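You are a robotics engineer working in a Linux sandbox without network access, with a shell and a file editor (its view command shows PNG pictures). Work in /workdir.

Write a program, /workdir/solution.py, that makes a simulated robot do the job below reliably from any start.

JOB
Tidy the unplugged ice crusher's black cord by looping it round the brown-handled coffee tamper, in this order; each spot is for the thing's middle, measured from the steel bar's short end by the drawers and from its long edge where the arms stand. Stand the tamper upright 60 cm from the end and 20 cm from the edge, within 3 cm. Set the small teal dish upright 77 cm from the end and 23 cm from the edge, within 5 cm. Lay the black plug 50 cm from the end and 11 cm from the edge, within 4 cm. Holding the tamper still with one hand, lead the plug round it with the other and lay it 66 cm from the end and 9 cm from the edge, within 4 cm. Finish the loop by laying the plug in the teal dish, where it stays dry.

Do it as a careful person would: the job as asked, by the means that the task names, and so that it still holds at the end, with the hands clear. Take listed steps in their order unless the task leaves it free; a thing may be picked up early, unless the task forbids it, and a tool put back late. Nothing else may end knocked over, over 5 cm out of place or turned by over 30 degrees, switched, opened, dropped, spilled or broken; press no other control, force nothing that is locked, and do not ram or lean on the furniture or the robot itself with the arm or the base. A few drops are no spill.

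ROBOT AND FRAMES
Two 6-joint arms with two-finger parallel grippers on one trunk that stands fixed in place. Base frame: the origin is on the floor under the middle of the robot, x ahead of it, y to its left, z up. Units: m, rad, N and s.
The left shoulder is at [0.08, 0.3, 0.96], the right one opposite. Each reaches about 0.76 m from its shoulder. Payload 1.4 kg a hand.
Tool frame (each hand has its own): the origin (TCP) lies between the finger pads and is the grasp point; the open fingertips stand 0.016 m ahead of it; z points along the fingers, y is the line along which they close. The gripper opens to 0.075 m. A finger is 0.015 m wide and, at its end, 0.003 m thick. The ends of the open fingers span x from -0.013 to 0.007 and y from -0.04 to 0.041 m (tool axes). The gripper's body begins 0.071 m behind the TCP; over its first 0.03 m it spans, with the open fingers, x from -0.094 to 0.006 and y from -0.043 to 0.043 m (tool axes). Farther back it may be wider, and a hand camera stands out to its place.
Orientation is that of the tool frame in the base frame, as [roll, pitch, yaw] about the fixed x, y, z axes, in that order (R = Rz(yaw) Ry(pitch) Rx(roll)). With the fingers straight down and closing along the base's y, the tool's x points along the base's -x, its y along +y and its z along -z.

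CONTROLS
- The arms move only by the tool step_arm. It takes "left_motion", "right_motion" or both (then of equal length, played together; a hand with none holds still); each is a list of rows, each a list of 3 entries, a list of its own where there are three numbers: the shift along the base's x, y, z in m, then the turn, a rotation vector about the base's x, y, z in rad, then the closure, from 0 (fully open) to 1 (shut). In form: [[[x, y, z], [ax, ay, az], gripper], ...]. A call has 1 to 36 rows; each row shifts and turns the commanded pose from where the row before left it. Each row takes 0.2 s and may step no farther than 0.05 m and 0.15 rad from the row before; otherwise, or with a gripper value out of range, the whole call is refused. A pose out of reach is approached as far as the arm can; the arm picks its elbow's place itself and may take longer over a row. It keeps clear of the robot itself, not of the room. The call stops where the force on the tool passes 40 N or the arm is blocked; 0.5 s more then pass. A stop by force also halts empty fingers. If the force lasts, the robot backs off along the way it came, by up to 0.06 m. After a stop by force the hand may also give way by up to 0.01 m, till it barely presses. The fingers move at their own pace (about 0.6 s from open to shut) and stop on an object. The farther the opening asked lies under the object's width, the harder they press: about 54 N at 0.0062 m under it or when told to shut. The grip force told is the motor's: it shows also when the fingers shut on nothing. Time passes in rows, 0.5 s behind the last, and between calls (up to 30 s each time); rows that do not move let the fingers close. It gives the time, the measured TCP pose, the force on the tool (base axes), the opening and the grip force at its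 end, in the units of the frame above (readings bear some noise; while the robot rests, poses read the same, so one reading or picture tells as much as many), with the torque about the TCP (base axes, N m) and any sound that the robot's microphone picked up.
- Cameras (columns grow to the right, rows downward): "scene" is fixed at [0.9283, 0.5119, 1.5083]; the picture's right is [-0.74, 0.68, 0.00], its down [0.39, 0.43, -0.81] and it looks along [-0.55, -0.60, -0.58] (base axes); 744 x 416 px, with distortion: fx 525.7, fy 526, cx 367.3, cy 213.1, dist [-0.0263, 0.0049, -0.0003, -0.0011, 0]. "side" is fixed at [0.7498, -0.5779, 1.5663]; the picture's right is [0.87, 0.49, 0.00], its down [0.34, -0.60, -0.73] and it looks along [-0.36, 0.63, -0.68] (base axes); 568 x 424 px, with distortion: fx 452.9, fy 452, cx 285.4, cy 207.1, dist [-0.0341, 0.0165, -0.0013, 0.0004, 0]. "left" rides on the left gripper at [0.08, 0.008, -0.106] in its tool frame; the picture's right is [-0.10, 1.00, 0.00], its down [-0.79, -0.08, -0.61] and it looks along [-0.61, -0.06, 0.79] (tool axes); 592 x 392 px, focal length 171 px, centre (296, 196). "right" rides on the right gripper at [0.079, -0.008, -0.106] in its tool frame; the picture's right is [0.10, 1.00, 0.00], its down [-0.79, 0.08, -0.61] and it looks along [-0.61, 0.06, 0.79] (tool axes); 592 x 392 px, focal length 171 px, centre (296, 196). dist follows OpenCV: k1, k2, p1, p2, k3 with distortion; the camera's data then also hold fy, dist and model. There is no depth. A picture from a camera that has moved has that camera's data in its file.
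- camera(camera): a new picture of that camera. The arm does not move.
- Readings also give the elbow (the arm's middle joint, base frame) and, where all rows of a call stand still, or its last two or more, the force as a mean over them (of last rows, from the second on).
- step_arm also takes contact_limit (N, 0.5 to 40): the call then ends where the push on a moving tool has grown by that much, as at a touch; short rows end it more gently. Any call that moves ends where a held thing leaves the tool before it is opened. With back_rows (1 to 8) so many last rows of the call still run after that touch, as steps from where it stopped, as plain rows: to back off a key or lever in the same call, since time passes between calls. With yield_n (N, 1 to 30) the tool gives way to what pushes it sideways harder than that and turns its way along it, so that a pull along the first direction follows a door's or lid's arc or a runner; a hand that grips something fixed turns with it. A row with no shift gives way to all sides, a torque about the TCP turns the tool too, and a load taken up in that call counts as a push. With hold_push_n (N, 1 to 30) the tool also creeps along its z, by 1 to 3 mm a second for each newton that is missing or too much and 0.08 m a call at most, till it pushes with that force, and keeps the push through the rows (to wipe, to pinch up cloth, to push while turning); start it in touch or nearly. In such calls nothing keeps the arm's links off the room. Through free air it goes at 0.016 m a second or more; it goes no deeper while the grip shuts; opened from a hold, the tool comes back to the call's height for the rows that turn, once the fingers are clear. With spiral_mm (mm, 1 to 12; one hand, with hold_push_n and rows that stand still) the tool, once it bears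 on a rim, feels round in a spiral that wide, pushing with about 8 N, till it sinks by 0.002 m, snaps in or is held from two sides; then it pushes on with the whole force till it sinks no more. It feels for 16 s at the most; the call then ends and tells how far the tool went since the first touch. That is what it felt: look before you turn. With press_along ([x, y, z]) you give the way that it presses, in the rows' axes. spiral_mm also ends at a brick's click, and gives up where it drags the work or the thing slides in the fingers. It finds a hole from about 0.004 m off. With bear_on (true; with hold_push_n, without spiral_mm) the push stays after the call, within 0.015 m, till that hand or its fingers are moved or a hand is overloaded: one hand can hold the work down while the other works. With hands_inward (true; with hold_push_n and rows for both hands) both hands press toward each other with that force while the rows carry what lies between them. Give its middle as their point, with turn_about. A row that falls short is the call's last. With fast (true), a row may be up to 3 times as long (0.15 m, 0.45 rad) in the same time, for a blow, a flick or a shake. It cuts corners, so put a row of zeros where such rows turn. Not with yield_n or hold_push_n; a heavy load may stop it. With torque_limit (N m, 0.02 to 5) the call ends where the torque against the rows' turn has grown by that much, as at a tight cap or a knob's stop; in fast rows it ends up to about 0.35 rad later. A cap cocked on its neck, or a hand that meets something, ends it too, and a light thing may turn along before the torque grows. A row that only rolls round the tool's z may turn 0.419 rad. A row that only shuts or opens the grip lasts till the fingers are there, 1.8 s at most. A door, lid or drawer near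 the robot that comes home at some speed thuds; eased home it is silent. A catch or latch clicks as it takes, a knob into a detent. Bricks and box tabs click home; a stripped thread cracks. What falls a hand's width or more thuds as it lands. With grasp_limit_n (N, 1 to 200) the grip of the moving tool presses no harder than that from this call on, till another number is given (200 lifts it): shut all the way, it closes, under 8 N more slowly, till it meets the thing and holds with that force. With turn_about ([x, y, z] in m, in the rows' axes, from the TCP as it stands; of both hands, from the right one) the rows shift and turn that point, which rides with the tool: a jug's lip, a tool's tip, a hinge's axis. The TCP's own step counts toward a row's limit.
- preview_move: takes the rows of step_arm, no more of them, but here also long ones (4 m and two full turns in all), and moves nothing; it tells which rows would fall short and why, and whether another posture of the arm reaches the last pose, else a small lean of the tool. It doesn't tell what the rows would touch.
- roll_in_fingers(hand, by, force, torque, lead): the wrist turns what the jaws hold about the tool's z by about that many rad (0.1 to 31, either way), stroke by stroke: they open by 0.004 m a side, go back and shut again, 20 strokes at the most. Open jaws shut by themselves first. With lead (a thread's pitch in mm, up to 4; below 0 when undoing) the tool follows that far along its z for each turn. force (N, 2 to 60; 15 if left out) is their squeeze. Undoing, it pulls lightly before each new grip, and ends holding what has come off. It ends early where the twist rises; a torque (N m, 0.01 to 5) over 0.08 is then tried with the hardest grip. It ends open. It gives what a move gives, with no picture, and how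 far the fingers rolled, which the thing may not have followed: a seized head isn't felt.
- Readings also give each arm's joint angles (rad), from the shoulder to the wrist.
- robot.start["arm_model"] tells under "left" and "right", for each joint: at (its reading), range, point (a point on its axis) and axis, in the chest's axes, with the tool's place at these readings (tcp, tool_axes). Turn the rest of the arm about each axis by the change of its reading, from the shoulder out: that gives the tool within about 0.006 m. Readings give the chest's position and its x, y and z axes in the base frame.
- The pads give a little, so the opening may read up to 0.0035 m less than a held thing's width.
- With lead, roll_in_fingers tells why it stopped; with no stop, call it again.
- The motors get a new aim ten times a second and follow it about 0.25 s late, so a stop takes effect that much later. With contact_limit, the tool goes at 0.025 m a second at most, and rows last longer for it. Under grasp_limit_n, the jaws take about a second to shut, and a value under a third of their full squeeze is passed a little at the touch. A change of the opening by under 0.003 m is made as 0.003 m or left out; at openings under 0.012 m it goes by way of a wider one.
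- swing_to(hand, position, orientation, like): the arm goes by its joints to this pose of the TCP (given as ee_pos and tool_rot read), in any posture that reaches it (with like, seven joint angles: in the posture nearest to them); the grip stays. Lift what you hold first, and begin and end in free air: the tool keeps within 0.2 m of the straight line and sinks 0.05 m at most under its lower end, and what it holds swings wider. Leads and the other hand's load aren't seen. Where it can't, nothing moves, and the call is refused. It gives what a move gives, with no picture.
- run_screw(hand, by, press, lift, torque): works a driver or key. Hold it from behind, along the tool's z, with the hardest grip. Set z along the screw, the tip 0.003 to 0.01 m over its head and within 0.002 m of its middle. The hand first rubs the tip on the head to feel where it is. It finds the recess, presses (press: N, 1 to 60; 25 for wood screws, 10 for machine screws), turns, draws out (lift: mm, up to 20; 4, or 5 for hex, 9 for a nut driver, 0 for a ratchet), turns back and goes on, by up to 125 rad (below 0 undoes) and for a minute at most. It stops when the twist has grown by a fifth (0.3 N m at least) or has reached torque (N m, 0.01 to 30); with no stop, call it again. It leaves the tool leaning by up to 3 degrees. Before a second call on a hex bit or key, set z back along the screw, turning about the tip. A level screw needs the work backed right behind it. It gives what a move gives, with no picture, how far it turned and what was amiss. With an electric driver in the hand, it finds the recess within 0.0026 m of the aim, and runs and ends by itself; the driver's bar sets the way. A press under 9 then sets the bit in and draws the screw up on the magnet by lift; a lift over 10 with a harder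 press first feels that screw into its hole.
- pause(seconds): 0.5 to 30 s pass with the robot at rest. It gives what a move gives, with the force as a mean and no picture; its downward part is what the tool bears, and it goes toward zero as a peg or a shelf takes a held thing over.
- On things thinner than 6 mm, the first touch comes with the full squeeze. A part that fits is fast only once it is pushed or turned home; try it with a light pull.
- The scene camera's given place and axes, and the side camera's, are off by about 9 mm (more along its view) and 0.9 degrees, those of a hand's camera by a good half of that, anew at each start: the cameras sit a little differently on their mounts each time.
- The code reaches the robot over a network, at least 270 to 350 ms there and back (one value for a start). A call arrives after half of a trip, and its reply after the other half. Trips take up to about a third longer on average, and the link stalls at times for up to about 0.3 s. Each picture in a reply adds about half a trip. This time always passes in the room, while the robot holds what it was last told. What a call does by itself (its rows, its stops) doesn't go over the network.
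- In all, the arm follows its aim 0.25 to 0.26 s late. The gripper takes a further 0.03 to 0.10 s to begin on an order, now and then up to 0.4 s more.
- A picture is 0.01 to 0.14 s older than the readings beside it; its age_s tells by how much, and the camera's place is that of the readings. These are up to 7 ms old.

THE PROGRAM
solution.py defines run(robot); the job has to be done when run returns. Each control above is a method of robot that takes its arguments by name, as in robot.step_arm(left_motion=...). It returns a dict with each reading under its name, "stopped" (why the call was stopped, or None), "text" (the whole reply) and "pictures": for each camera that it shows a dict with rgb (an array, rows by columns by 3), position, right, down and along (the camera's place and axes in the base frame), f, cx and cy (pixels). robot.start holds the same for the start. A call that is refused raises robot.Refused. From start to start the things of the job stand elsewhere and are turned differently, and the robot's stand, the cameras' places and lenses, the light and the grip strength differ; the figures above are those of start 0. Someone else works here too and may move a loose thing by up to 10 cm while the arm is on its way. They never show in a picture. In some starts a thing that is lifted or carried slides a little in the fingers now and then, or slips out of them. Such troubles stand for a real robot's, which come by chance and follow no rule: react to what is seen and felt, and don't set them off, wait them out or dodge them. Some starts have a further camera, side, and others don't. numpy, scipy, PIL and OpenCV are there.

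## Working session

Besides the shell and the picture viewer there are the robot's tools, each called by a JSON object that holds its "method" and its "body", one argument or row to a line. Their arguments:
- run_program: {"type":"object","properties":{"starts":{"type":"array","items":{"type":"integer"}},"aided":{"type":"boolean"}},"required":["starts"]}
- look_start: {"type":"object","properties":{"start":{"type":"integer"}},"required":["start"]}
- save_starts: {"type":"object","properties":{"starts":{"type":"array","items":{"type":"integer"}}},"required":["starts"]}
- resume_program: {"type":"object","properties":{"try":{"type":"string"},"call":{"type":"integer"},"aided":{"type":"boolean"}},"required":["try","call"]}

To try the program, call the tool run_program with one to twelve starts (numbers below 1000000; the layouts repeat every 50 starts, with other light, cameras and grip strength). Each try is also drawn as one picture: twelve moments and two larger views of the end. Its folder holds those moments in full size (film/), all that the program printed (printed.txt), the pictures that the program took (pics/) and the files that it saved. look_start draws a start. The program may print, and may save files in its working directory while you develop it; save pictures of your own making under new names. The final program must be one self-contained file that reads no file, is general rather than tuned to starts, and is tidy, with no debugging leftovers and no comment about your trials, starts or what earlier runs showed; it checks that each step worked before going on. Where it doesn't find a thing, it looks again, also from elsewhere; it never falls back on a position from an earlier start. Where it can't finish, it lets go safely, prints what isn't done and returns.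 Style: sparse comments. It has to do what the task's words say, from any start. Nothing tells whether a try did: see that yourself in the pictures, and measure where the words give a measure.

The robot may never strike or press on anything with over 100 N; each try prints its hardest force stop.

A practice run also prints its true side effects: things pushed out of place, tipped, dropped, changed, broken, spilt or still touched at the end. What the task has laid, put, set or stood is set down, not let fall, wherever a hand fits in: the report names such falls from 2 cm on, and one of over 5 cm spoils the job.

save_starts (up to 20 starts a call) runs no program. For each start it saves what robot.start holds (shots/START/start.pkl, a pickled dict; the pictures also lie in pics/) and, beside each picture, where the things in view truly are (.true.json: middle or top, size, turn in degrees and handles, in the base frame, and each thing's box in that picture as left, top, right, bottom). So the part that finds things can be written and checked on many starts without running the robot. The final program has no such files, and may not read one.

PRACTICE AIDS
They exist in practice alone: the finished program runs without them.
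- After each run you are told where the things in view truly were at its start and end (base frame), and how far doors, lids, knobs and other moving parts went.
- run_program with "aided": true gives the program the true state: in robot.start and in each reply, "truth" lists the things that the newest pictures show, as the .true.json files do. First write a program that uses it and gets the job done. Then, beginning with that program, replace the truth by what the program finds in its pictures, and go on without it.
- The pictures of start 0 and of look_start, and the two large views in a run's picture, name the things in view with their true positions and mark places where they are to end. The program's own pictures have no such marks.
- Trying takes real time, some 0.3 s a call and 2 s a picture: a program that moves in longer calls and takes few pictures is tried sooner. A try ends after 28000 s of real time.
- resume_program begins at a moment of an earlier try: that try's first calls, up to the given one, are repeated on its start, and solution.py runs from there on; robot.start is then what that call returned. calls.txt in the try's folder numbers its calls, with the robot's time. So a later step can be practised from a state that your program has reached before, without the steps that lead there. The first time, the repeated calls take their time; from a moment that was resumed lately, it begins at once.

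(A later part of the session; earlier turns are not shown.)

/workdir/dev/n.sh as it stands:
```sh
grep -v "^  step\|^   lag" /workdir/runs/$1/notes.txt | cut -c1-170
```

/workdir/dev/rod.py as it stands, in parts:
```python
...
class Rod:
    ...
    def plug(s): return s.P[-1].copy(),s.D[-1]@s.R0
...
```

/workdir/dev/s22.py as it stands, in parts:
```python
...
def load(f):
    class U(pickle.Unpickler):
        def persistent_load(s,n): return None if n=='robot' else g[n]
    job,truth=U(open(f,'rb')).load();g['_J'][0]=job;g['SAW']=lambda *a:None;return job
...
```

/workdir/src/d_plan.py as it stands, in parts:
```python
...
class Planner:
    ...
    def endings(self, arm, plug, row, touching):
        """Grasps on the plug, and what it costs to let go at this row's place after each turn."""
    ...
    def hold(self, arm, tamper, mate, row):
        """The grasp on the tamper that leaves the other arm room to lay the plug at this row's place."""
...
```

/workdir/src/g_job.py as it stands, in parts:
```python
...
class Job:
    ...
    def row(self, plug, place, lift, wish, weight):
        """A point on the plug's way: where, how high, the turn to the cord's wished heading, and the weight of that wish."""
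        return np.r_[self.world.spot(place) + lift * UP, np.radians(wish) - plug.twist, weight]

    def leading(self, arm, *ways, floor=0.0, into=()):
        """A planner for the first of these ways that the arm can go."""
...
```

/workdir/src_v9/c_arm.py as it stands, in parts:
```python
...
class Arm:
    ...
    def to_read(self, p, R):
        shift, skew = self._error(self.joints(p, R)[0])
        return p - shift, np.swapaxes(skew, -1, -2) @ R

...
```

View /workdir/view/m.png

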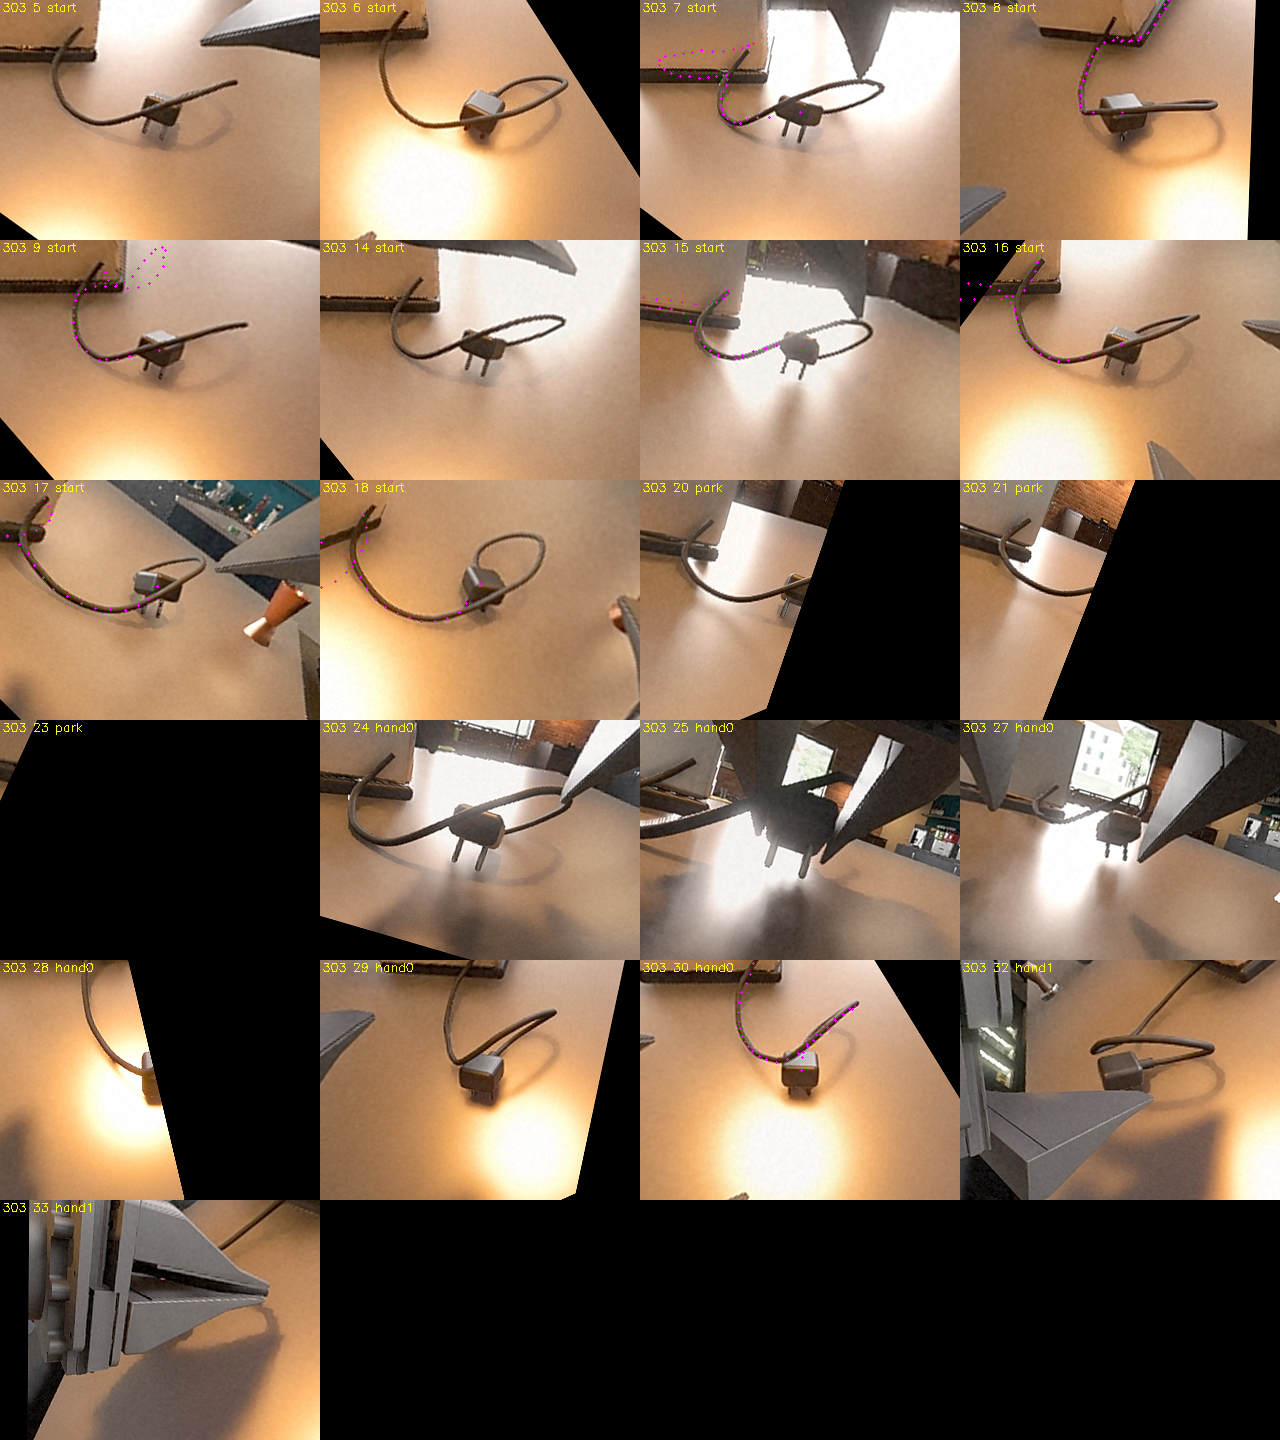

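```bash
cd /workdir; grep -n "" runs/052_start303/notes.txt | awk -F: '/== hand0 call 165/{f=1} /== hand1 call 197/{f=0} f' | cut -d: -f2- | grep -v "  lag" | cut -c1-130 | awk '!s[$0]++' | head -50; S=320 python3 dev/sc.py 052_start303:hand; ls runs/052_start303 | grep state
```

```text
== hand0 call 165
twists [339. 329. 259. 259. 259. 279. 279.] lean [ 0.  0. 43. 44. 45. 18. 18.] 68.338
twists [279. 279. 229. 229.] lean [0. 0. 0. 0.] 14.989
bite 30 47.389
twists [189. 189. 169. 169.] lean [0. 0. 0. 0.] 12.613
bite 27 46.813
twists [124. 124.  34.  34.] lean [0. 0. 0. 0.] 0.818
bite 24 36.818
twists [116. 116.  36.  36.] lean [0. 0. 0. 0.] 1.996
bite 21 39.796
twists [106. 106.  86.  86.] lean [0. 0. 6. 6.] 5.618
bite 18 45.218
way fails
twists [19. 19. 29. 29.] lean [0. 7. 0. 0.] 4.686
bite 12 47.886
plan plug right 36.818 tilt 36.0 y [-0.777 -0.366 -0.513]
  step right 18 t 505.1 [0.5779, -0.2251, 1.0181] F [-10.9, 0.3, -4.7] w 0.075 0.0 
saw 60 plug 0.32 [169 509] was [167 510] 331 err [ 2. -0.]
  step right 3 t 509.0 [0.5797, -0.2241, 1.0187] F [0.7, -0.2, 1.3] w 0.04 0.1 
  step right 4 t 510.7 [0.5909, -0.2084, 0.9865] F [-5.7, -0.4, -1.2] w 0.04 0.0 
  step right 3 t 512.1 [0.6003, -0.1948, 0.9621] F [1.5, -0.9, 1.9] w 0.04 0.0 
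  step right 1 t 513.2 [0.5978, -0.1965, 0.9515] F [-11.3, -0.7, -3.1] w 0.04 0.1 
  step right 1 t 514.2 [0.5997, -0.1972, 0.957] F [-7.1, -0.1, -1.4] w 0.04 0.1 
  step right 3 t 516.0 [0.5998, -0.1972, 0.9572] F [-3.8, -1.1, -0.1] w 0.005 51.5 
  step right 2 t 518.0 [0.5985, -0.198, 0.9776] F [-12.0, -1.5, -5.0] w 0.005 51.1 
  step right 5 t 519.8 [0.5535, -0.1953, 0.9708] F [6.5, 0.2, 1.5] w 0.005 51.1 
  step right 5 t 521.6 [0.5171, -0.1884, 0.9724] F [3.4, 1.6, 1.4] w 0.005 50.9 
  step right 5 t 523.4 [0.4811, -0.1685, 0.9772] F [-5.1, -3.9, -2.9] w 0.005 50.9 
  step right 5 t 525.3 [0.4643, -0.1426, 0.9778] F [-3.2, -4.6, -3.3] w 0.005 51.3 
  step right 1 t 526.3 [0.4629, -0.135, 0.978] F [-4.7, -5.1, -2.7] w 0.005 50.7 
  step right 1 t 527.3 [0.4616, -0.1356, 0.98] F [1.3, -1.4, 0.3] w 0.005 50.8 
  step right 3 t 528.7 [0.4602, -0.1369, 0.9586] F [2.4, 0.9, 1.2] w 0.005 51.1 
  step right 3 t 530.8 [0.4601, -0.137, 0.9585] F [0.8, -0.3, 0.3] w 0.029 0.2 
  step right 5 t 532.6 [0.4359, -0.1238, 1.0085] F [-2.8, -4.7, -4.1] w 0.029 0.1 
  step right 3 t 534.5 [0.4363, -0.1242, 1.0093] F [1.5, 0.3, -1.5] w 0.074 0.1 
saw 63 plug 0.35 [160 511] was [115 523] 325 err [-0.  0.]
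  step right 8 t 539.3 [0.5209, -0.1256, 1.1401] F [-3.6, -2.7, -4.4] w 0.074 0.1 
  step right 5 t 541.8 [0.5067, -0.0272, 1.1148] F [3.3, 3.5, 4.3] w 0.074 0.0 
saw 65 plug 0.39 [160 507] was [160 511] 323 err [-1. -4.]
cord 0.62 428 plug 323
saw 65 plug 0.39 [160 507] was None 323 err [-1. -4.]
  step right 7 t 547.7 [0.6224, -0.1771, 1.0955] F [-5.7, 0.0, -2.7] w 0.074 0.1 
saw 66 plug 0.37 [160 506] was [160 507] 324 err [ 0. -5.]
cord 0.26 428 plug 324
saw 66 plug 0.37 [160 506] was None 324 err [ 0. -5.]
  step right 13 t 561.1 [0.5086, -0.1776, 1.0583] F [1.3, -1.2, 0.8] w 0.074 0.0 
saw 67 plug 0.34 [160 510] was [160 506] 323 err [-1. -1.]
cord 0.57 316 plug 323
saw 67 plug 0.34 [160 510] was None 323 err [-1. -1.]
hand0 [160 510] th 323 true [162 516  18]
state_hand0_165.pkl
state_hand0_63.pkl
state_hand1_197.pkl
state_hand1_89.pkl
state_park_165.pkl
state_park_45.pkl
```

View /workdir/view/m.png

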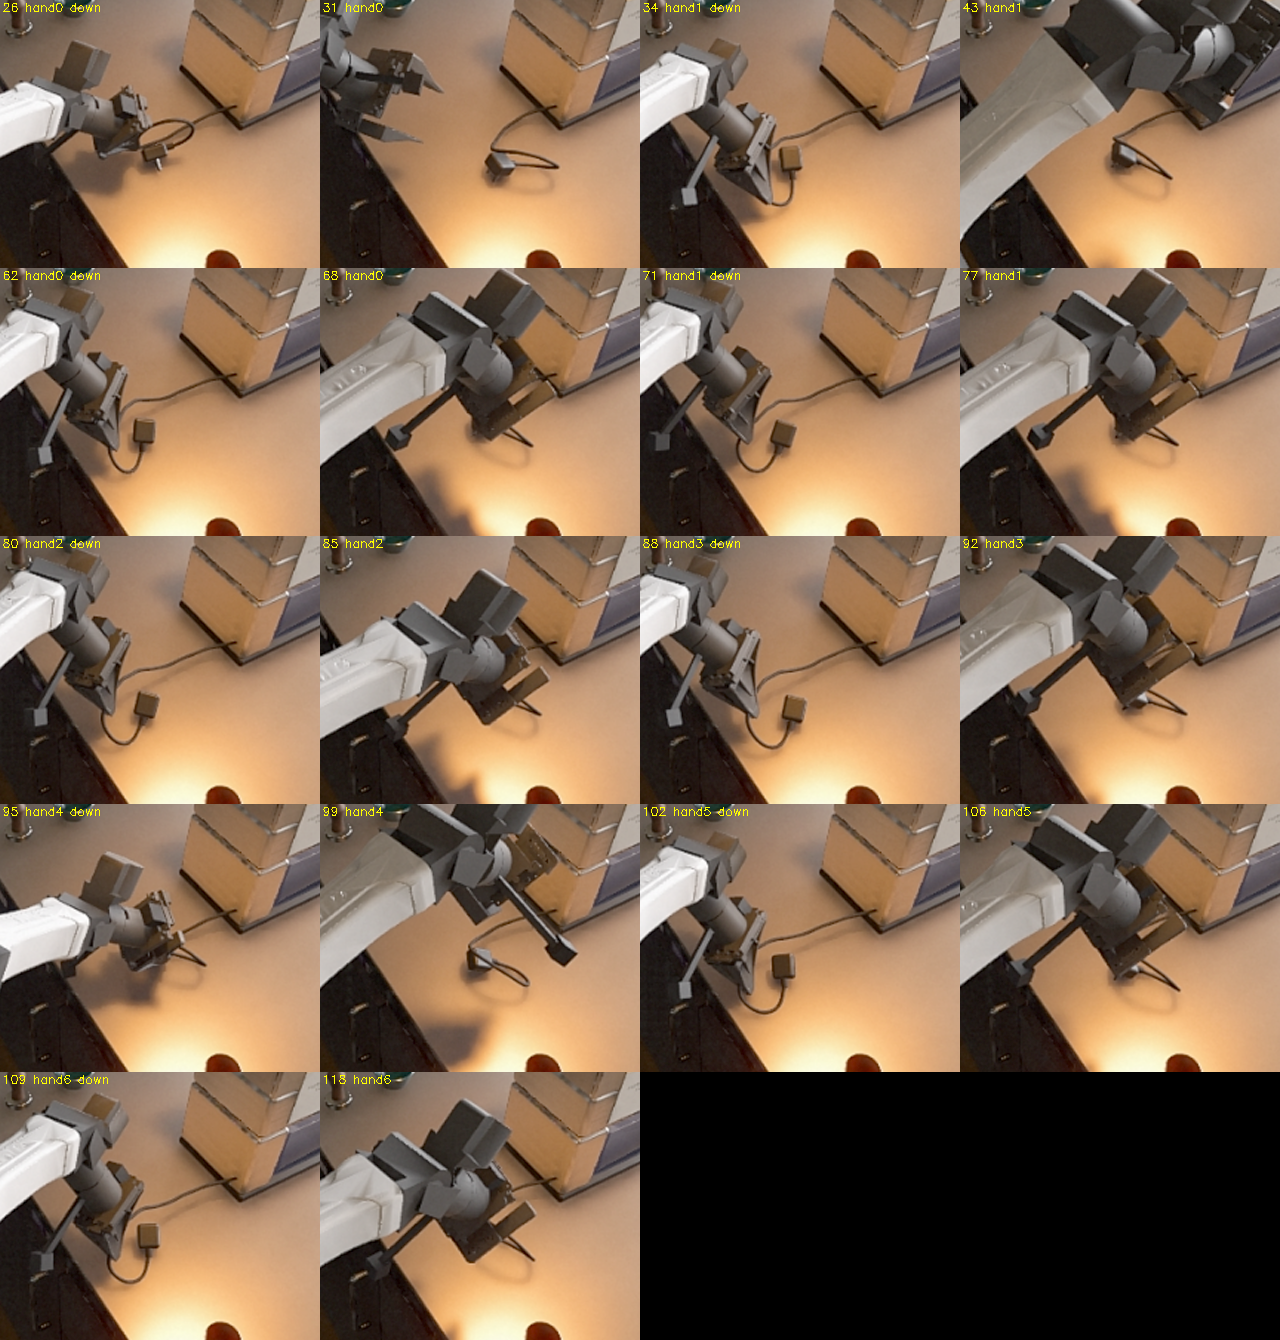

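```bash
cd /workdir; sh dev/n.sh 052_start346 | grep -v "^bite\|way fails\|^lips\|was None" | awk '/== hand0 call/{n++} n<2' | awk '/^twists/{t=$0;next} /^plan/{print t} {print}' | cut -c1-100 | sed -n 8,90p; S=256 python3 dev/sc.py 052_start346:hand | head
```

```text
saw 8 tamper 0.47 [ 53 630] was [ 49 625]  err [2. 2.]
saw 11 tamper 0.39 [224 858] was [224 859]  err [-0.  5.]
== hand0 call 35
twists [106. 106.  76.  76.] lean [0. 0. 9. 9.] 4.817
plan plug right 38.92 tilt 60.0 y [-0.399 -0.31  -0.863]
saw 12 plug 0.24 [209 492] was [213 505] 327 err [ -2. -14.]
overhang 0.25 [0.015 0.221]
saw 13 plug 0.27 [214 528] was [213 505] 337 err [ 3. -2.]
overhang 0.25 [0.015 0.221]
saw 14 plug 0.3 [212 529] was [213 505] 339 err [ 22. -58.]
overhang 0.25 [0.015 0.221]
saw 15 plug 0.36 [192 587] was [213 505] 304 err [ 2. -0.]
twists [304. 304.  84.  84. 114. 114.] lean [ 0.  6.  0.  0. 38. 38.] 8.141
plan plug right 8.141 tilt 40.0 y [-0.682 -0.669 -0.295]
saw 16 plug 0.43 [194 587] was [192 587] 301 err [ 4. -0.]
saw 19 plug 0.29 [ 69 578] was [ 49 583] 306 err [1. 3.]
overhang 0.25 [0.015 0.221]
saw 20 plug 0.31 [ 71 578] was [ 49 583] 308 err [3. 3.]
saw 22 plug 0.41 [ 69 572] was [ 71 578] 305 err [ 1. -3.]
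cord 0.4 380 plug 305
hand0 [ 69 572] th 305 true [ 69 577  18]
== hand1 call 77
twists [353. 353. 283. 283.] lean [0. 0. 0. 0.] 11.902
plan plug right 5.516 tilt 24.0 y [-0.786 -0.606 -0.124]
saw 24 plug 0.49 [ 71 576] was [ 69 572] 302 err [3. 1.]
saw 27 plug 0.23 [117 549] was [ 87 532] 199 err [45. 10.]
overhang 0.25 [0.015 0.221]
saw 28 plug 0.33 [ 73 541] was [ 87 532] 251 err [1. 2.]
saw 30 plug 0.45 [ 72 538] was [ 73 541] 251 err [-0. -1.]
cord 0.41 364 plug 251
hand1 [ 72 538] th 372 true [ 73 541  18]
== hand2 call 107
twists [357. 357. 277. 277.] lean [0. 0. 0. 0.] 9.524
plan plug right 34.895 tilt 60.0 y [0.218 0.473 0.854]
saw 32 plug 0.29 [ 53 510] was [ 72 538] 333 err [-19. -29.]
overhang 0.25 [0.015 0.221]
saw 33 plug 0.29 [ 63 539] was [ 72 538] 359 err [-9. -0.]
overhang 0.383 [0.015 0.513]
saw 34 plug 0.26 [ 57 534] was [ 72 538] 356 err [-15.  -5.]
overhang 0.379 [0.015 0.513]
saw 35 plug 0.29 [ 64 543] was [ 72 538] 344 err [-8.  4.]
overhang 0.319 [0.015 0.517]
saw 36 plug 0.26 [ 26 516] was [ 72 538] 386 err [-46. -23.]
overhang 0.331 [0.015 0.505]
saw 37 plug 0.31 [ 60 537] was [ 72 538] 354 err [-12.  -2.]
saw 40 plug 0.32 [134 540] was [126 532] 284 err [3. 5.]
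saw 42 plug 0.35 [131 535] was [134 540] 188 err [-0. -0.]
cord 0.71 188 plug 188
hand2 [131 535] th 188 true [132 537  19]
== hand3 call 144
twists [-9. -9. 11. 11.] lean [0. 0. 0. 0.] 1.311
plan plug right 17.043 tilt 16.0 y [-0.954 -0.129 -0.272]
saw 44 plug 0.4 [134 542] was [131 535] 192 err [3. 7.]
saw 47 plug 0.3 [108 502] was [112 524] 106 err [-1.  1.]
saw 49 plug 0.34 [111 502] was [108 502] 184 err [2. 1.]
cord 0.43 268 plug 184
hand3 [111 502] th 184 true [110 503  19]
== hand4 call 171
twists [388. 388. 398. 398.] lean [0. 0. 0. 0.] 14.16
plan plug right 14.64 tilt 12.0 y [-0.979 -0.054 -0.195]
saw 51 plug 0.36 [107 499] was [111 502] 176 err [-2. -2.]
twists [388. 388. 398. 398.] lean [0. 0. 0. 0.] 13.447
plan plug right 17.591 tilt 16.0 y [-0.983  0.048 -0.178]
saw 52 plug 0.43 [108 499] was [107 499] 181 err [-1. -2.]
saw 55 plug 0.29 [115 485] was [118 511] 0 err [-2.  2.]
overhang 0.25 [0.015 0.221]
saw 56 plug 0.31 [117 484] was [118 511] 178 err [0. 1.]
saw 58 plug 0.44 [117 482] was [117 484] 176 err [ 0. -1.]
cord 0.51 -468 plug 176
saw 59 plug 0.43 [117 481] was [117 482] 176 err [-0. -2.]
cord 0.4 204 plug 176
hand4 [117 481] th 176 true [118 485  18]
== hand5 call 204
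twists [383. 383. 283. 283.] lean [0. 0. 0. 0.] 5.194
plan plug right 17.902 tilt 16.0 y [-0.96   0.058 -0.275]
saw 61 plug 0.39 [119 488] was [117 481] 179 err [2. 5.]
saw 64 plug 0.26 [110 472] was [107 498] 125 err [-3.  2.]
overhang 0.25 [0.015 0.221]
saw 65 plug 0.31 [114 471] was [107 498] 195 err [1. 1.]
saw 67 plug 0.46 [114 470] was [114 471] 194 err [ 1. -0.]
cord 0.41 196 plug 194
hand5 [114 470] th 194 true [114 472  19]
== hand6 call 233
```

View /workdir/view/m.png

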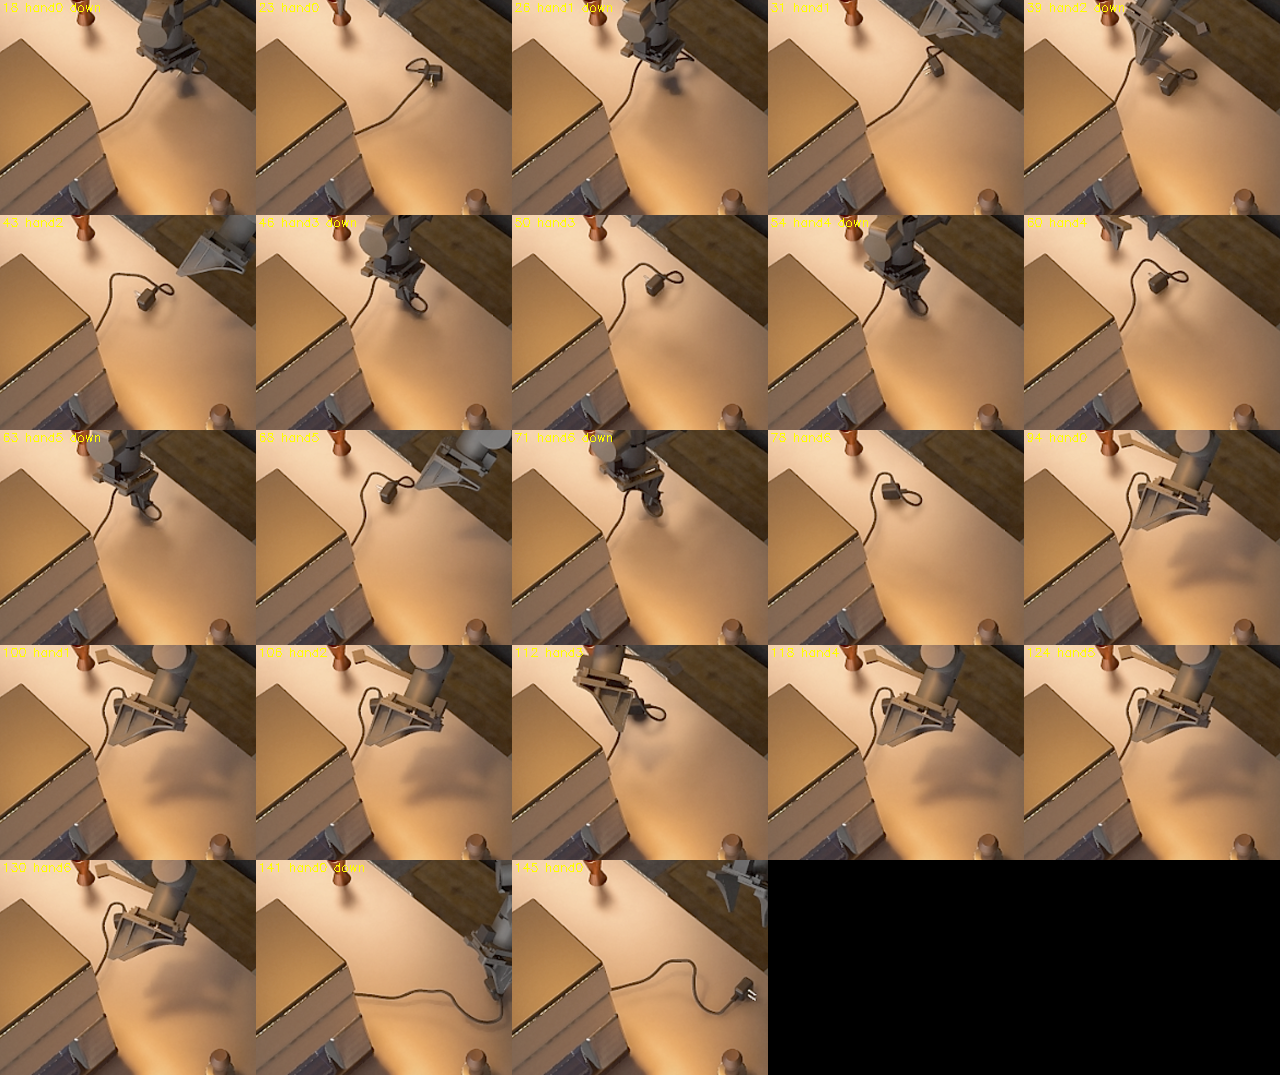

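```bash
cd /workdir; sh dev/n.sh 052_start346 | grep -v "^bite\|way fails\|^lips\|^twists" | awk '/== start call/{n++} n==2' | cut -c1-100 | head -22; echo ---304; sh dev/n.sh 052_start304 | grep -v "^bite\|way fails\|^lips\|^twists" | head -22 | cut -c1-100; echo ...; sh dev/n.sh 052_start304 | grep -v "^bite\|way fails\|^lips\|^twists" | awk '/== S3 call/{n++} n==1' | cut -c1-100 | head -60
```

```text
== start call 277
saw 84 plug 0.33 [119 452] was None 133 err [4. 1.]
cord 0.42 -396 plug 133
saw 84 plug 0.33 [119 452] was None 133 err [4. 1.]
saw 85 plug 0.32 [121 452] was [119 452] 137 err [7. 1.]
cord 0.39 -364 plug 137
saw 85 plug 0.32 [121 452] was None 137 err [7. 1.]
saw 86 plug 0.35 [120 454] was [121 452] 135 err [6. 3.]
cord 0.4 -364 plug 135
saw 86 plug 0.35 [120 454] was None 135 err [6. 3.]
saw 87 plug 0.31 [491 829] was [120 454] 134 err [376. 378.]
cord 0.13 -188 plug 134
saw 87 plug 0.31 [491 829] was None 134 err [376. 378.]
start [491 829] th 134 true [116 456  18]
== park call 292
== hand0 call 292
saw 90 plug 0.22 [497 807] was [491 829] 110 err [382. 356.]
saw 91 plug 0.16 [494 808] was [491 829] 112 err [380. 357.]
saw 92 plug 0.21 [303 610] was [491 829] 122 err [189. 159.]
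saw 93 plug 0.19 [304 539] was [491 829] 123 err [189.  88.]
hand0 [491 829] th 134 true [116 456  18]
== hand1 call 304
---304
edges err [-1.  1.]
saw 3 tamper 0.39 [ 56 745] was None  err [0. 1.]
saw 3 dish 0.37 [ 61 975] was None  err [-2. -0.]
saw 3 jigger 0.58 [101 288] was None  err [ 4. -4.]
== start call 8
saw 6 plug 0.34 [296 420] was None -46 err [ 2. -1.]
cord 0.21 -68 plug -46
saw 6 plug 0.34 [296 420] was None -46 err [ 2. -1.]
saw 7 plug 0.37 [295 420] was None -50 err [ 1. -1.]
cord 0.17 -52 plug -50
saw 7 plug 0.37 [295 420] was None -50 err [ 1. -1.]
saw 8 plug 0.35 [296 419] was None -50 err [ 2. -2.]
cord 0.16 -60 plug -50
saw 8 plug 0.35 [296 419] was None -50 err [ 2. -2.]
saw 9 plug 0.31 [292 419] was None -53 err [-2. -2.]
cord 0.31 -36 plug -53
saw 9 plug 0.31 [292 419] was None -53 err [-2. -2.]
edges err [-3.  2.]
saw 12 tamper 0.39 [ 55 737] was None  err [-3. -6.]
saw 12 dish 0.4 [ 62 973] was None  err [-2. -1.]
saw 12 jigger 0.61 [100 284] was None  err [ 2. -7.]
== start call 30
...
== S3 call 220
plan plug right 1.115 tilt 16.0 y [0.961 0.143 0.235]
saw 63 plug 0.42 [ 90 556] was [ 89 555] -80 err [-0. -3.]
saw 66 plug 0.47 [117 488] was [115 495] -68 err [-2. -1.]
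S3 [117 488] th -68 true [116 491  18]
saw 69 plug 0.43 [116 484] was [117 488] -72 err [-3. -5.]
cord 0.54 -60 plug -72
saw 69 plug 0.43 [116 484] was None -72 err [-3. -5.]
S3 [116 484] th -72 true [116 491  18]
saw 69 tamper 0.51 [207 593] was [206 594]  err [-2. -4.]
saw 69 dish 0.39 [226 779] was [233 778]  err [-3. -2.]
wrap 92.0 0.102
== S4 call 250
hold gap 0.029 [ 0.441 -0.83  -0.342]
hold gap 0.043 [ 0.441 -0.83  -0.342]
hold gap 0.045 [ 0.441 -0.83  -0.342]
plan tamper left 3.471 tilt 70.0 y [0.883 0.469 0.   ]
saw 71 tamper 0.37 [209 593] was [207 593]  err [ 0. -4.]
aim [0.07  0.653]
plan plug right 2.918 tilt 56.0 y [-0.241  0.969 -0.05 ]
saw 73 plug 0.57 [123 489] was [116 484] -71 err [ 4. -0.]
saw 76 plug 0.29 [ 94 651] was [ 72 654] -60 err [12. -1.]
overhang 0.25 [0.015 0.218]
saw 77 plug 0.33 [264 779] was [ 72 654] -65 err [182. 127.]
S4 [264 779] th -65 true [ 79 654  18]
saw 80 plug 0.25 [256 801] was [264 779] -84 err [174. 149.]
saw 81 plug 0.22 [266 795] was [264 779] -62 err [184. 143.]
saw 82 plug 0.29 [268 783] was [264 779] -72 err [186. 131.]
saw 83 plug 0.24 [264 809] was [264 779] -41 err [182. 157.]
S4 [264 779] th -65 true [ 79 654  18]
saw 83 tamper 0.38 [213 592] was [209 593]  err [ 4. -5.]
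saw 83 dish 0.54 [230 777] was [226 779]  err [ 1. -4.]
edges err [0. 1.]
saw 87 tamper 0.38 [208 593] was None  err [ 2. -5.]
saw 87 dish 0.45 [219 775] was None  err [-7. -7.]
saw 87 jigger 0.56 [ 96 285] was None  err [ 1. -7.]
== start call 305
saw 90 plug 0.36 [273 580] was None -76 err [194. -73.]
cord 0.32 -108 plug -76
saw 90 plug 0.36 [273 580] was None -76 err [194. -73.]
saw 91 plug 0.28 [274 590] was [273 580] -88 err [195. -63.]
saw 92 plug 0.26 [277 598] was [273 580] -70 err [198. -55.]
saw 93 plug 0.25 [265 795] was [273 580] -82 err [186. 142.]
start [273 580] th -76 true [ 79 654  18]
== S4 call 320
hold gap 0.022 [ 0.441 -0.83  -0.342]
hold gap 0.032 [ 0.441 -0.83  -0.342]
hold gap 0.04 [ 0.441 -0.83  -0.342]
plan tamper left 9.812 tilt 70.0 y [0.883 0.469 0.   ]
saw 95 tamper 0.34 [206 597] was [208 593]  err [-0. -1.]
aim [0.07  0.653]
saw 98 plug 0.25 [295 544] was [273 580] -97 err [ 216. -109.]
saw 99 plug 0.22 [291 546] was [273 580] -92 err [ 212. -107.]
saw 100 plug 0.27 [ 83 653] was [273 580] -95 err [4. 0.]
saw 101 plug 0.31 [ 82 652] was [273 580] -96 err [ 3. -1.]
cord 0.6 -92 plug -96
saw 101 plug 0.31 [ 82 652] was None -96 err [ 3. -1.]
S4 [ 82 652] th -96 true [ 79 654  18]
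saw 101 tamper 0.4 [211 596] was [206 597]  err [ 5. -2.]
saw 101 dish 0.02 [203 753] was [219 775]  err [-23. -29.]
```

```bash
cd /workdir; echo ---255; sh dev/n.sh 052_start255 | grep -v "^bite\|way fails\|^lips\|^twists\|was None" | awk '/== S4 call/{n++} n==1' | grep -v "^saw.*\(tamper\|dish\)" | cut -c1-100 | head -70
```

```text
---255
== S4 call 273
hold gap 0.018 [ 0.429 -0.807 -0.407]
hold gap 0.027 [ 0.265 -0.924 -0.276]
hold gap 0.035 [ 0.203 -0.957 -0.208]
plan tamper left 4.436 tilt 66.0 y [ 0.276  0.546 -0.791]
aim [0.078 0.664]
saw 66 plug 0.57 [ 89 505] was [ 85 504] -36 err [2. 0.]
cord 0.4 -36 plug -36
S4 [ 89 505] th -36 true [ 83 509  16]
wrap 119.0 0.073
plan plug right 1.193 tilt 56.0 y [0.401 0.903 0.152]
saw 68 plug 0.59 [ 90 503] was [ 89 505] -36 err [ 3. -2.]
saw 71 plug 0.43 [ 94 520] was [115 496] -53 err [1. 1.]
S4 [ 94 520] th -53 true [ 88 523  19]
plan plug right 0.596 tilt 48.0 y [0.673 0.692 0.263]
saw 73 plug 0.52 [ 94 517] was [ 94 520] -55 err [ 2. -2.]
saw 76 plug 0.48 [ 97 502] was [121 486] -38 err [-3.  2.]
S4 [ 97 502] th -38 true [ 96 504  16]
saw 79 plug 0.43 [ 99 497] was [ 97 502] -36 err [-1. -3.]
cord 0.51 -44 plug -36
S4 [ 99 497] th -36 true [ 96 504  16]
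wrap 114.0 0.083
hold gap 0.012 [ 0.429 -0.807 -0.407]
hold gap 0.029 [ 0.259 -0.903 -0.342]
hold gap 0.027 [ 0.321 -0.883 -0.342]
plan tamper left 5.067 tilt 66.0 y [ 0.276  0.546 -0.791]
aim [0.078 0.664]
saw 84 plug 0.59 [103 500] was [ 99 497] -40 err [3. 0.]
cord 0.17 -44 plug -40
saw 85 plug 0.55 [104 501] was [103 500] -41 err [3. 1.]
cord 0.33 -44 plug -41
saw 86 plug 0.55 [107 500] was [104 501] -40 err [ 6. -0.]
cord 0.46 -44 plug -40
S4 [107 500] th -40 true [ 96 504  16]
wrap 117.0 0.088
plan plug right 1.109 tilt 56.0 y [0.422 0.887 0.189]
saw 90 plug 0.58 [103 500] was [107 500] -38 err [ 2. -0.]
saw 93 plug 0.41 [ 91 516] was [116 494] -43 err [ 1. -2.]
S4 [ 91 516] th -43 true [ 86 522  16]
plan plug right 1.361 tilt 56.0 y [0.619 0.783 0.059]
saw 95 plug 0.56 [ 88 518] was [ 91 516] -47 err [-2. -0.]
saw 98 plug 0.42 [ 98 511] was [124 487] -44 err [-1.  5.]
S4 [ 98 511] th -44 true [ 94 510  16]
saw 101 plug 0.52 [ 95 506] was [ 98 511] -40 err [-3. -0.]
cord 0.48 -44 plug -40
S4 [ 95 506] th -40 true [ 94 510  16]
wrap 121.0 0.084
hold gap 0.014 [ 0.429 -0.807 -0.407]
hold gap 0.014 [ 0.265 -0.924 -0.276]
hold gap 0.024 [ 0.321 -0.883 -0.342]
plan tamper left 5.302 tilt 66.0 y [ 0.276  0.546 -0.791]
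aim [0.078 0.664]
saw 107 plug 0.62 [102 505] was [ 95 506] -42 err [ 3. -1.]
cord 0.14 -44 plug -42
saw 108 plug 0.58 [102 506] was [102 505] -43 err [ 4. -0.]
cord 0.16 -44 plug -43
saw 109 plug 0.55 [104 505] was [102 506] -44 err [ 6. -1.]
cord 0.45 -52 plug -44
S4 [104 505] th -44 true [ 94 510  16]
wrap 124.0 0.089
plan tamper left 0.08 tilt 62.0 y [0.5   0.866 0.   ]
plan plug right 0.956 tilt 56.0 y [0.504 0.846 0.172]
saw 117 plug 0.59 [101 505] was [104 505] -43 err [ 3. -1.]
saw 120 plug 0.42 [ 87 514] was [115 496] -41 err [-1. -2.]
S4 [ 87 514] th -41 true [ 83 520  16]
plan plug right 1.543 tilt 52.0 y [0.558 0.825 0.091]
saw 122 plug 0.57 [ 83 518] was [ 87 514] -44 err [-4.  2.]
saw 125 plug 0.42 [105 501] was [127 488] -44 err [-0. -1.]
S4 [105 501] th -44 true [101 506  16]
saw 128 plug 0.49 [105 500] was [105 501] -42 err [-1. -2.]
```

```bash
cd /workdir; ls runs/052_start255 | grep S4; grep -n "" runs/052_start255/notes.txt | awk -F: '/== S4 call 273/{f=1} f' | cut -d: -f2- | head -30 | cut -c1-130; S=420 python3 dev/sc.py 052_start255:S4 ; python3 -c "
import cv2;a=cv2.imread('/workdir/view/m.png');cv2.imwrite('/workdir/view/m.png',a[:352])"
```

```text
state_S4_273.pkl
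state_S4_527.pkl
== S4 call 273
hold gap 0.018 [ 0.429 -0.807 -0.407]
hold gap 0.027 [ 0.265 -0.924 -0.276]
hold gap 0.035 [ 0.203 -0.957 -0.208]
plan tamper left 4.436 tilt 66.0 y [ 0.276  0.546 -0.791]
  step left 15 t 510.0 [0.5707, -0.0344, 1.018] F [-9.5, 2.8, -0.4] w 0.075 0.0 
saw 63 tamper 0.38 [201 594] was [197 597]  err [ 2. -3.]
  step left 3 t 512.0 [0.5706, -0.0344, 1.0183] F [-6.9, 3.0, -1.3] w 0.075 0.0 
  step left 4 t 513.6 [0.5899, -0.0655, 0.9921] F [-11.2, 5.5, -2.3] w 0.075 0.1 
  step left 3 t 515.0 [0.6022, -0.0836, 0.9736] F [-8.6, 5.5, 0.3] w 0.075 0.0 
  step left 1 t 516.0 [0.6028, -0.0837, 0.9718] F [-5.6, 3.6, 0.2] w 0.075 0.1 
  step left 3 t 519.5 [0.6083, -0.0808, 0.9726] F [-11.2, 5.4, -0.7] w 0.045 16.1 
aim [0.078 0.664]
way fails
way fails
way fails
way fails
  step left 3 t 522.2 [0.606, -0.0825, 0.9687] F [1.7, 0.0, 0.0] w 0.075 0.1 
  step left 6 t 524.5 [0.5813, -0.0474, 1.0029] F [3.2, -1.4, 0.8] w 0.075 0.0 
  step left 3 t 526.0 [0.5815, -0.0471, 1.0031] F [5.4, -2.0, -0.1] w 0.075 0.1 
  step left 6 t 528.1 [0.4779, -0.03, 1.0583] F [7.8, -4.3, 3.4] w 0.075 0.0 
  step left 4 t 530.3 [0.4224, -0.144, 1.0337] F [-6.6, 10.8, -5.8] w 0.075 0.1 
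saw 66 plug 0.57 [ 89 505] was [ 85 504] -36 err [2. 0.]
cord 0.4 -36 plug -36
saw 66 plug 0.57 [ 89 505] was None -36 err [2. 0.]
S4 [ 89 505] th -36 true [ 83 509  16]
saw 66 tamper 0.39 [197 590] was [201 594]  err [ 2. -0.]
saw 66 dish 0.41 [227 787] was [222 786]  err [6. 2.]
wrap 119.0 0.073
  step left 16 t 537.9 [0.3291, 0.3454, 1.0935] F [4.2, -1.1, 5.4] w 0.075 0.1 
```

View /workdir/view/m.png

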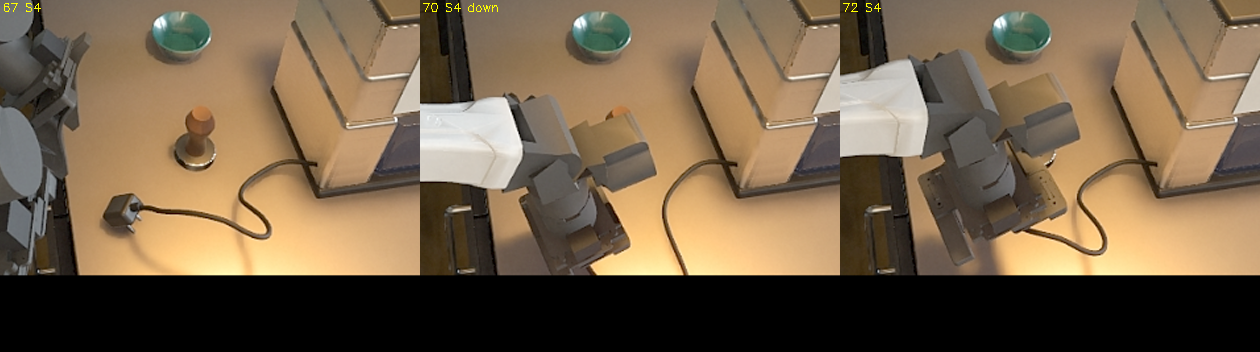

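```bash
cd /workdir; sed -n 30,102p src/c_arm.py | grep -n "def \|@property" ; sed -n '/def pose(self)/,/def holds/p' src/c_arm.py; cat > dev/s36.py <<'E'
import sys;sys.path.insert(0,'/workdir/dev')
from s22 import *
import glob
g['NOTE']=lambda *a:None
def trial(f,verbose=False):
    job=load(f);plug=job.things['plug'];tamper=job.things['tamper'];plan=job.plan;left,right=job.arms
    out=[]
    for aim in np.array([(0.078, 0.664), (0.07, 0.653), (0.072, 0.64)]):
        keep=left.read,left.width
        h=plan.hold(left,tamper,right,job.row(plug,aim,0,-65,1.5))
        if h is None: out.append('nohold');continue
        left.read=left.to_read(h.p,h.R);left.read=left.read[0][0],left.read[1][0];left.width=.04
        G,p,R,c=plan.endings(right,plug,job.row(plug,aim,0,-65,.5),("plug",))
        start = [((0.085, 0.58), 0.012, -60, 0.1)]
        ways=[start + detour + [(aim, 0.012, -65, 0.5)] for detour in ([(aim + (-0.05, 0.01), 0.012, -60, 0.1)], [])]
        m=job.leading(right,*ways)(plug)
        out.append((round(h.cost,1),len(G.p),int(np.isfinite(c).sum()),m and round(m.cost,1)))
        left.read,left.width=keep
    print(f[14:],plug.axes[2].round(1),round(np.degrees(plug.twist)),*out,flush=True)
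for f in sys.argv[1:]: trial('/workdir/'+f)
E
OMP_NUM_THREADS=1 python3 dev/s36.py runs/052*/state_S4_*.pkl | sed 's/np.float64//g'
```

```text
5:    def _chain(self, p, R):
25:    def _reach(self, q):
32:    def _angles(self, p, R):
37:    def _error(self, q):
41:    def set_bias(self, bias):
45:    def joint_axes(self):
49:    def to_read(self, p, R):
53:    @property
54:    def pose(self):
58:    def joints(self, p, R):
65:    def pose_at(self, q):
69:    @property
70:    def holds(self):
73:    def balls(self, p, R, width):
    def pose(self):
        shift, skew = self._error(self._angles(*self.read)[0])
        return self.read[0] + shift, skew @ self.read[1]

    def joints(self, p, R):
        """Joint angles, and the room left to the limits of reach in metres (negative: out of reach)."""
        q, slack = self._angles(p + self.drift, R)
        q = q - self.bias
        room = np.minimum(q - self.limits[:, 0], self.limits[:, 1] - q).min(-1)
        return q, np.minimum(slack - 0.005, 0.08 * (room - 0.08))

    def pose_at(self, q):
        p, R = self._reach(q + self.bias)
        return p - self.drift, R

    @property
    def holds(self):
052_start255/state_S4_273.pkl [-0.1 -0.7  0.7] -34 ((4.4), 129, 100, (6.6)) ((3.8), 134, 276, (2.7)) ((2.3), 134, 451, (1.4))
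052_start255/state_S4_527.pkl [-0.  -0.8  0.6] -46 ((3.1), 170, 238, (7.7)) ((2.9), 175, 493, (2.1)) ((1.8), 174, 421, (1.8))
052_start304/state_S4_250.pkl [-0.7  0.   0.7] -72 ((4.8), 149, 296, (3.2)) ((3.5), 149, 473, (2.9)) ((3.2), 149, 563, (2.9))
052_start304/state_S4_320.pkl [-0.3  0.   0.9] -76 ((11.3), 0, 0, None) ((9.8), 0, 0, None) ((8.7), 0, 0, None)
052_start305/state_S4_277.pkl [-0.  0. -1.] -71 ((3.1), 389, 492, (2.8)) ((2.8), 400, 1079, (2.8)) ((2.9), 361, 473, (2.8))
052_start312/state_S4_175.pkl [-0.   0.5  0.9] -68 ((3.9), 391, 372, (3.7)) ((3.2), 441, 1983, (1.8)) ((1.7), 441, 2820, (0.8))
052_start327/state_S4_266.pkl [0.  0.5 0.9] -45 ((1.1), 339, 2495, (0.5)) ((0.5), 340, 2966, (0.3)) ((0.4), 340, 3080, (0.3))
052_start329/state_S4_176.pkl [0.7 0.4 0.5] -36 ((3.4), 231, 1090, (3.6)) ((3.1), 232, 1859, (3.2)) ((2.8), 231, 1616, (3.1))
052_start346/state_S4_569.pkl [ 0.1  0.  -1. ] -60 ((3.2), 434, 901, (2.9)) ((2.9), 413, 929, (2.9)) ((2.4), 439, 2914, (1.8))
```

```bash
cd /workdir; sh dev/n.sh 052_start329 | awk '/== S5 call/{f=1} f' | grep -v "^twists\|^saw" | awk '/^dress/{if(!b||$5<b){b=$5;t=$0};next} {if(t){print t;t="";b=0};print}' | cut -c1-120; S=320 python3 dev/sc.py "052_start329:S5 pinch,S5 dressed" "052_start305:S5 pinch,S5 dressed" "052_start304:S5 pinch,S5 dressed" "052_start312:S5 pinch,S5 dressed"
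```

```text
== S5 call 243
plan plug left 1.321 tilt 52.0 y [0.969 0.209 0.129]
rim 0.457 inside 1.28 support 0.176
S5 [228 781] th -102 true [227 787  25] tamper [204 601] dish [228 795]
loop support 0.367
wrap -115.0 0.04
dress right 18 6.883 9.883
rim 0.819 inside 1.036 support 0.382
S5 true [226 788  27] tamper [204 601] dish [229 792]
loop support 0.331
wrap -115.0 0.003
dress right 18 5.1 8.1
rim 0.813 inside 1.115 support 0.424
S5 true [225 785  27] tamper [204 601] dish [229 789]
loop support 0.333
wrap -114.0 0.007
dress right 17 6.422 7.422
rim 0.768 inside 1.15 support 0.374
S5 true [225 785  27] tamper [204 601] dish [229 789]
loop support 0.344
wrap -116.0 0.01
```

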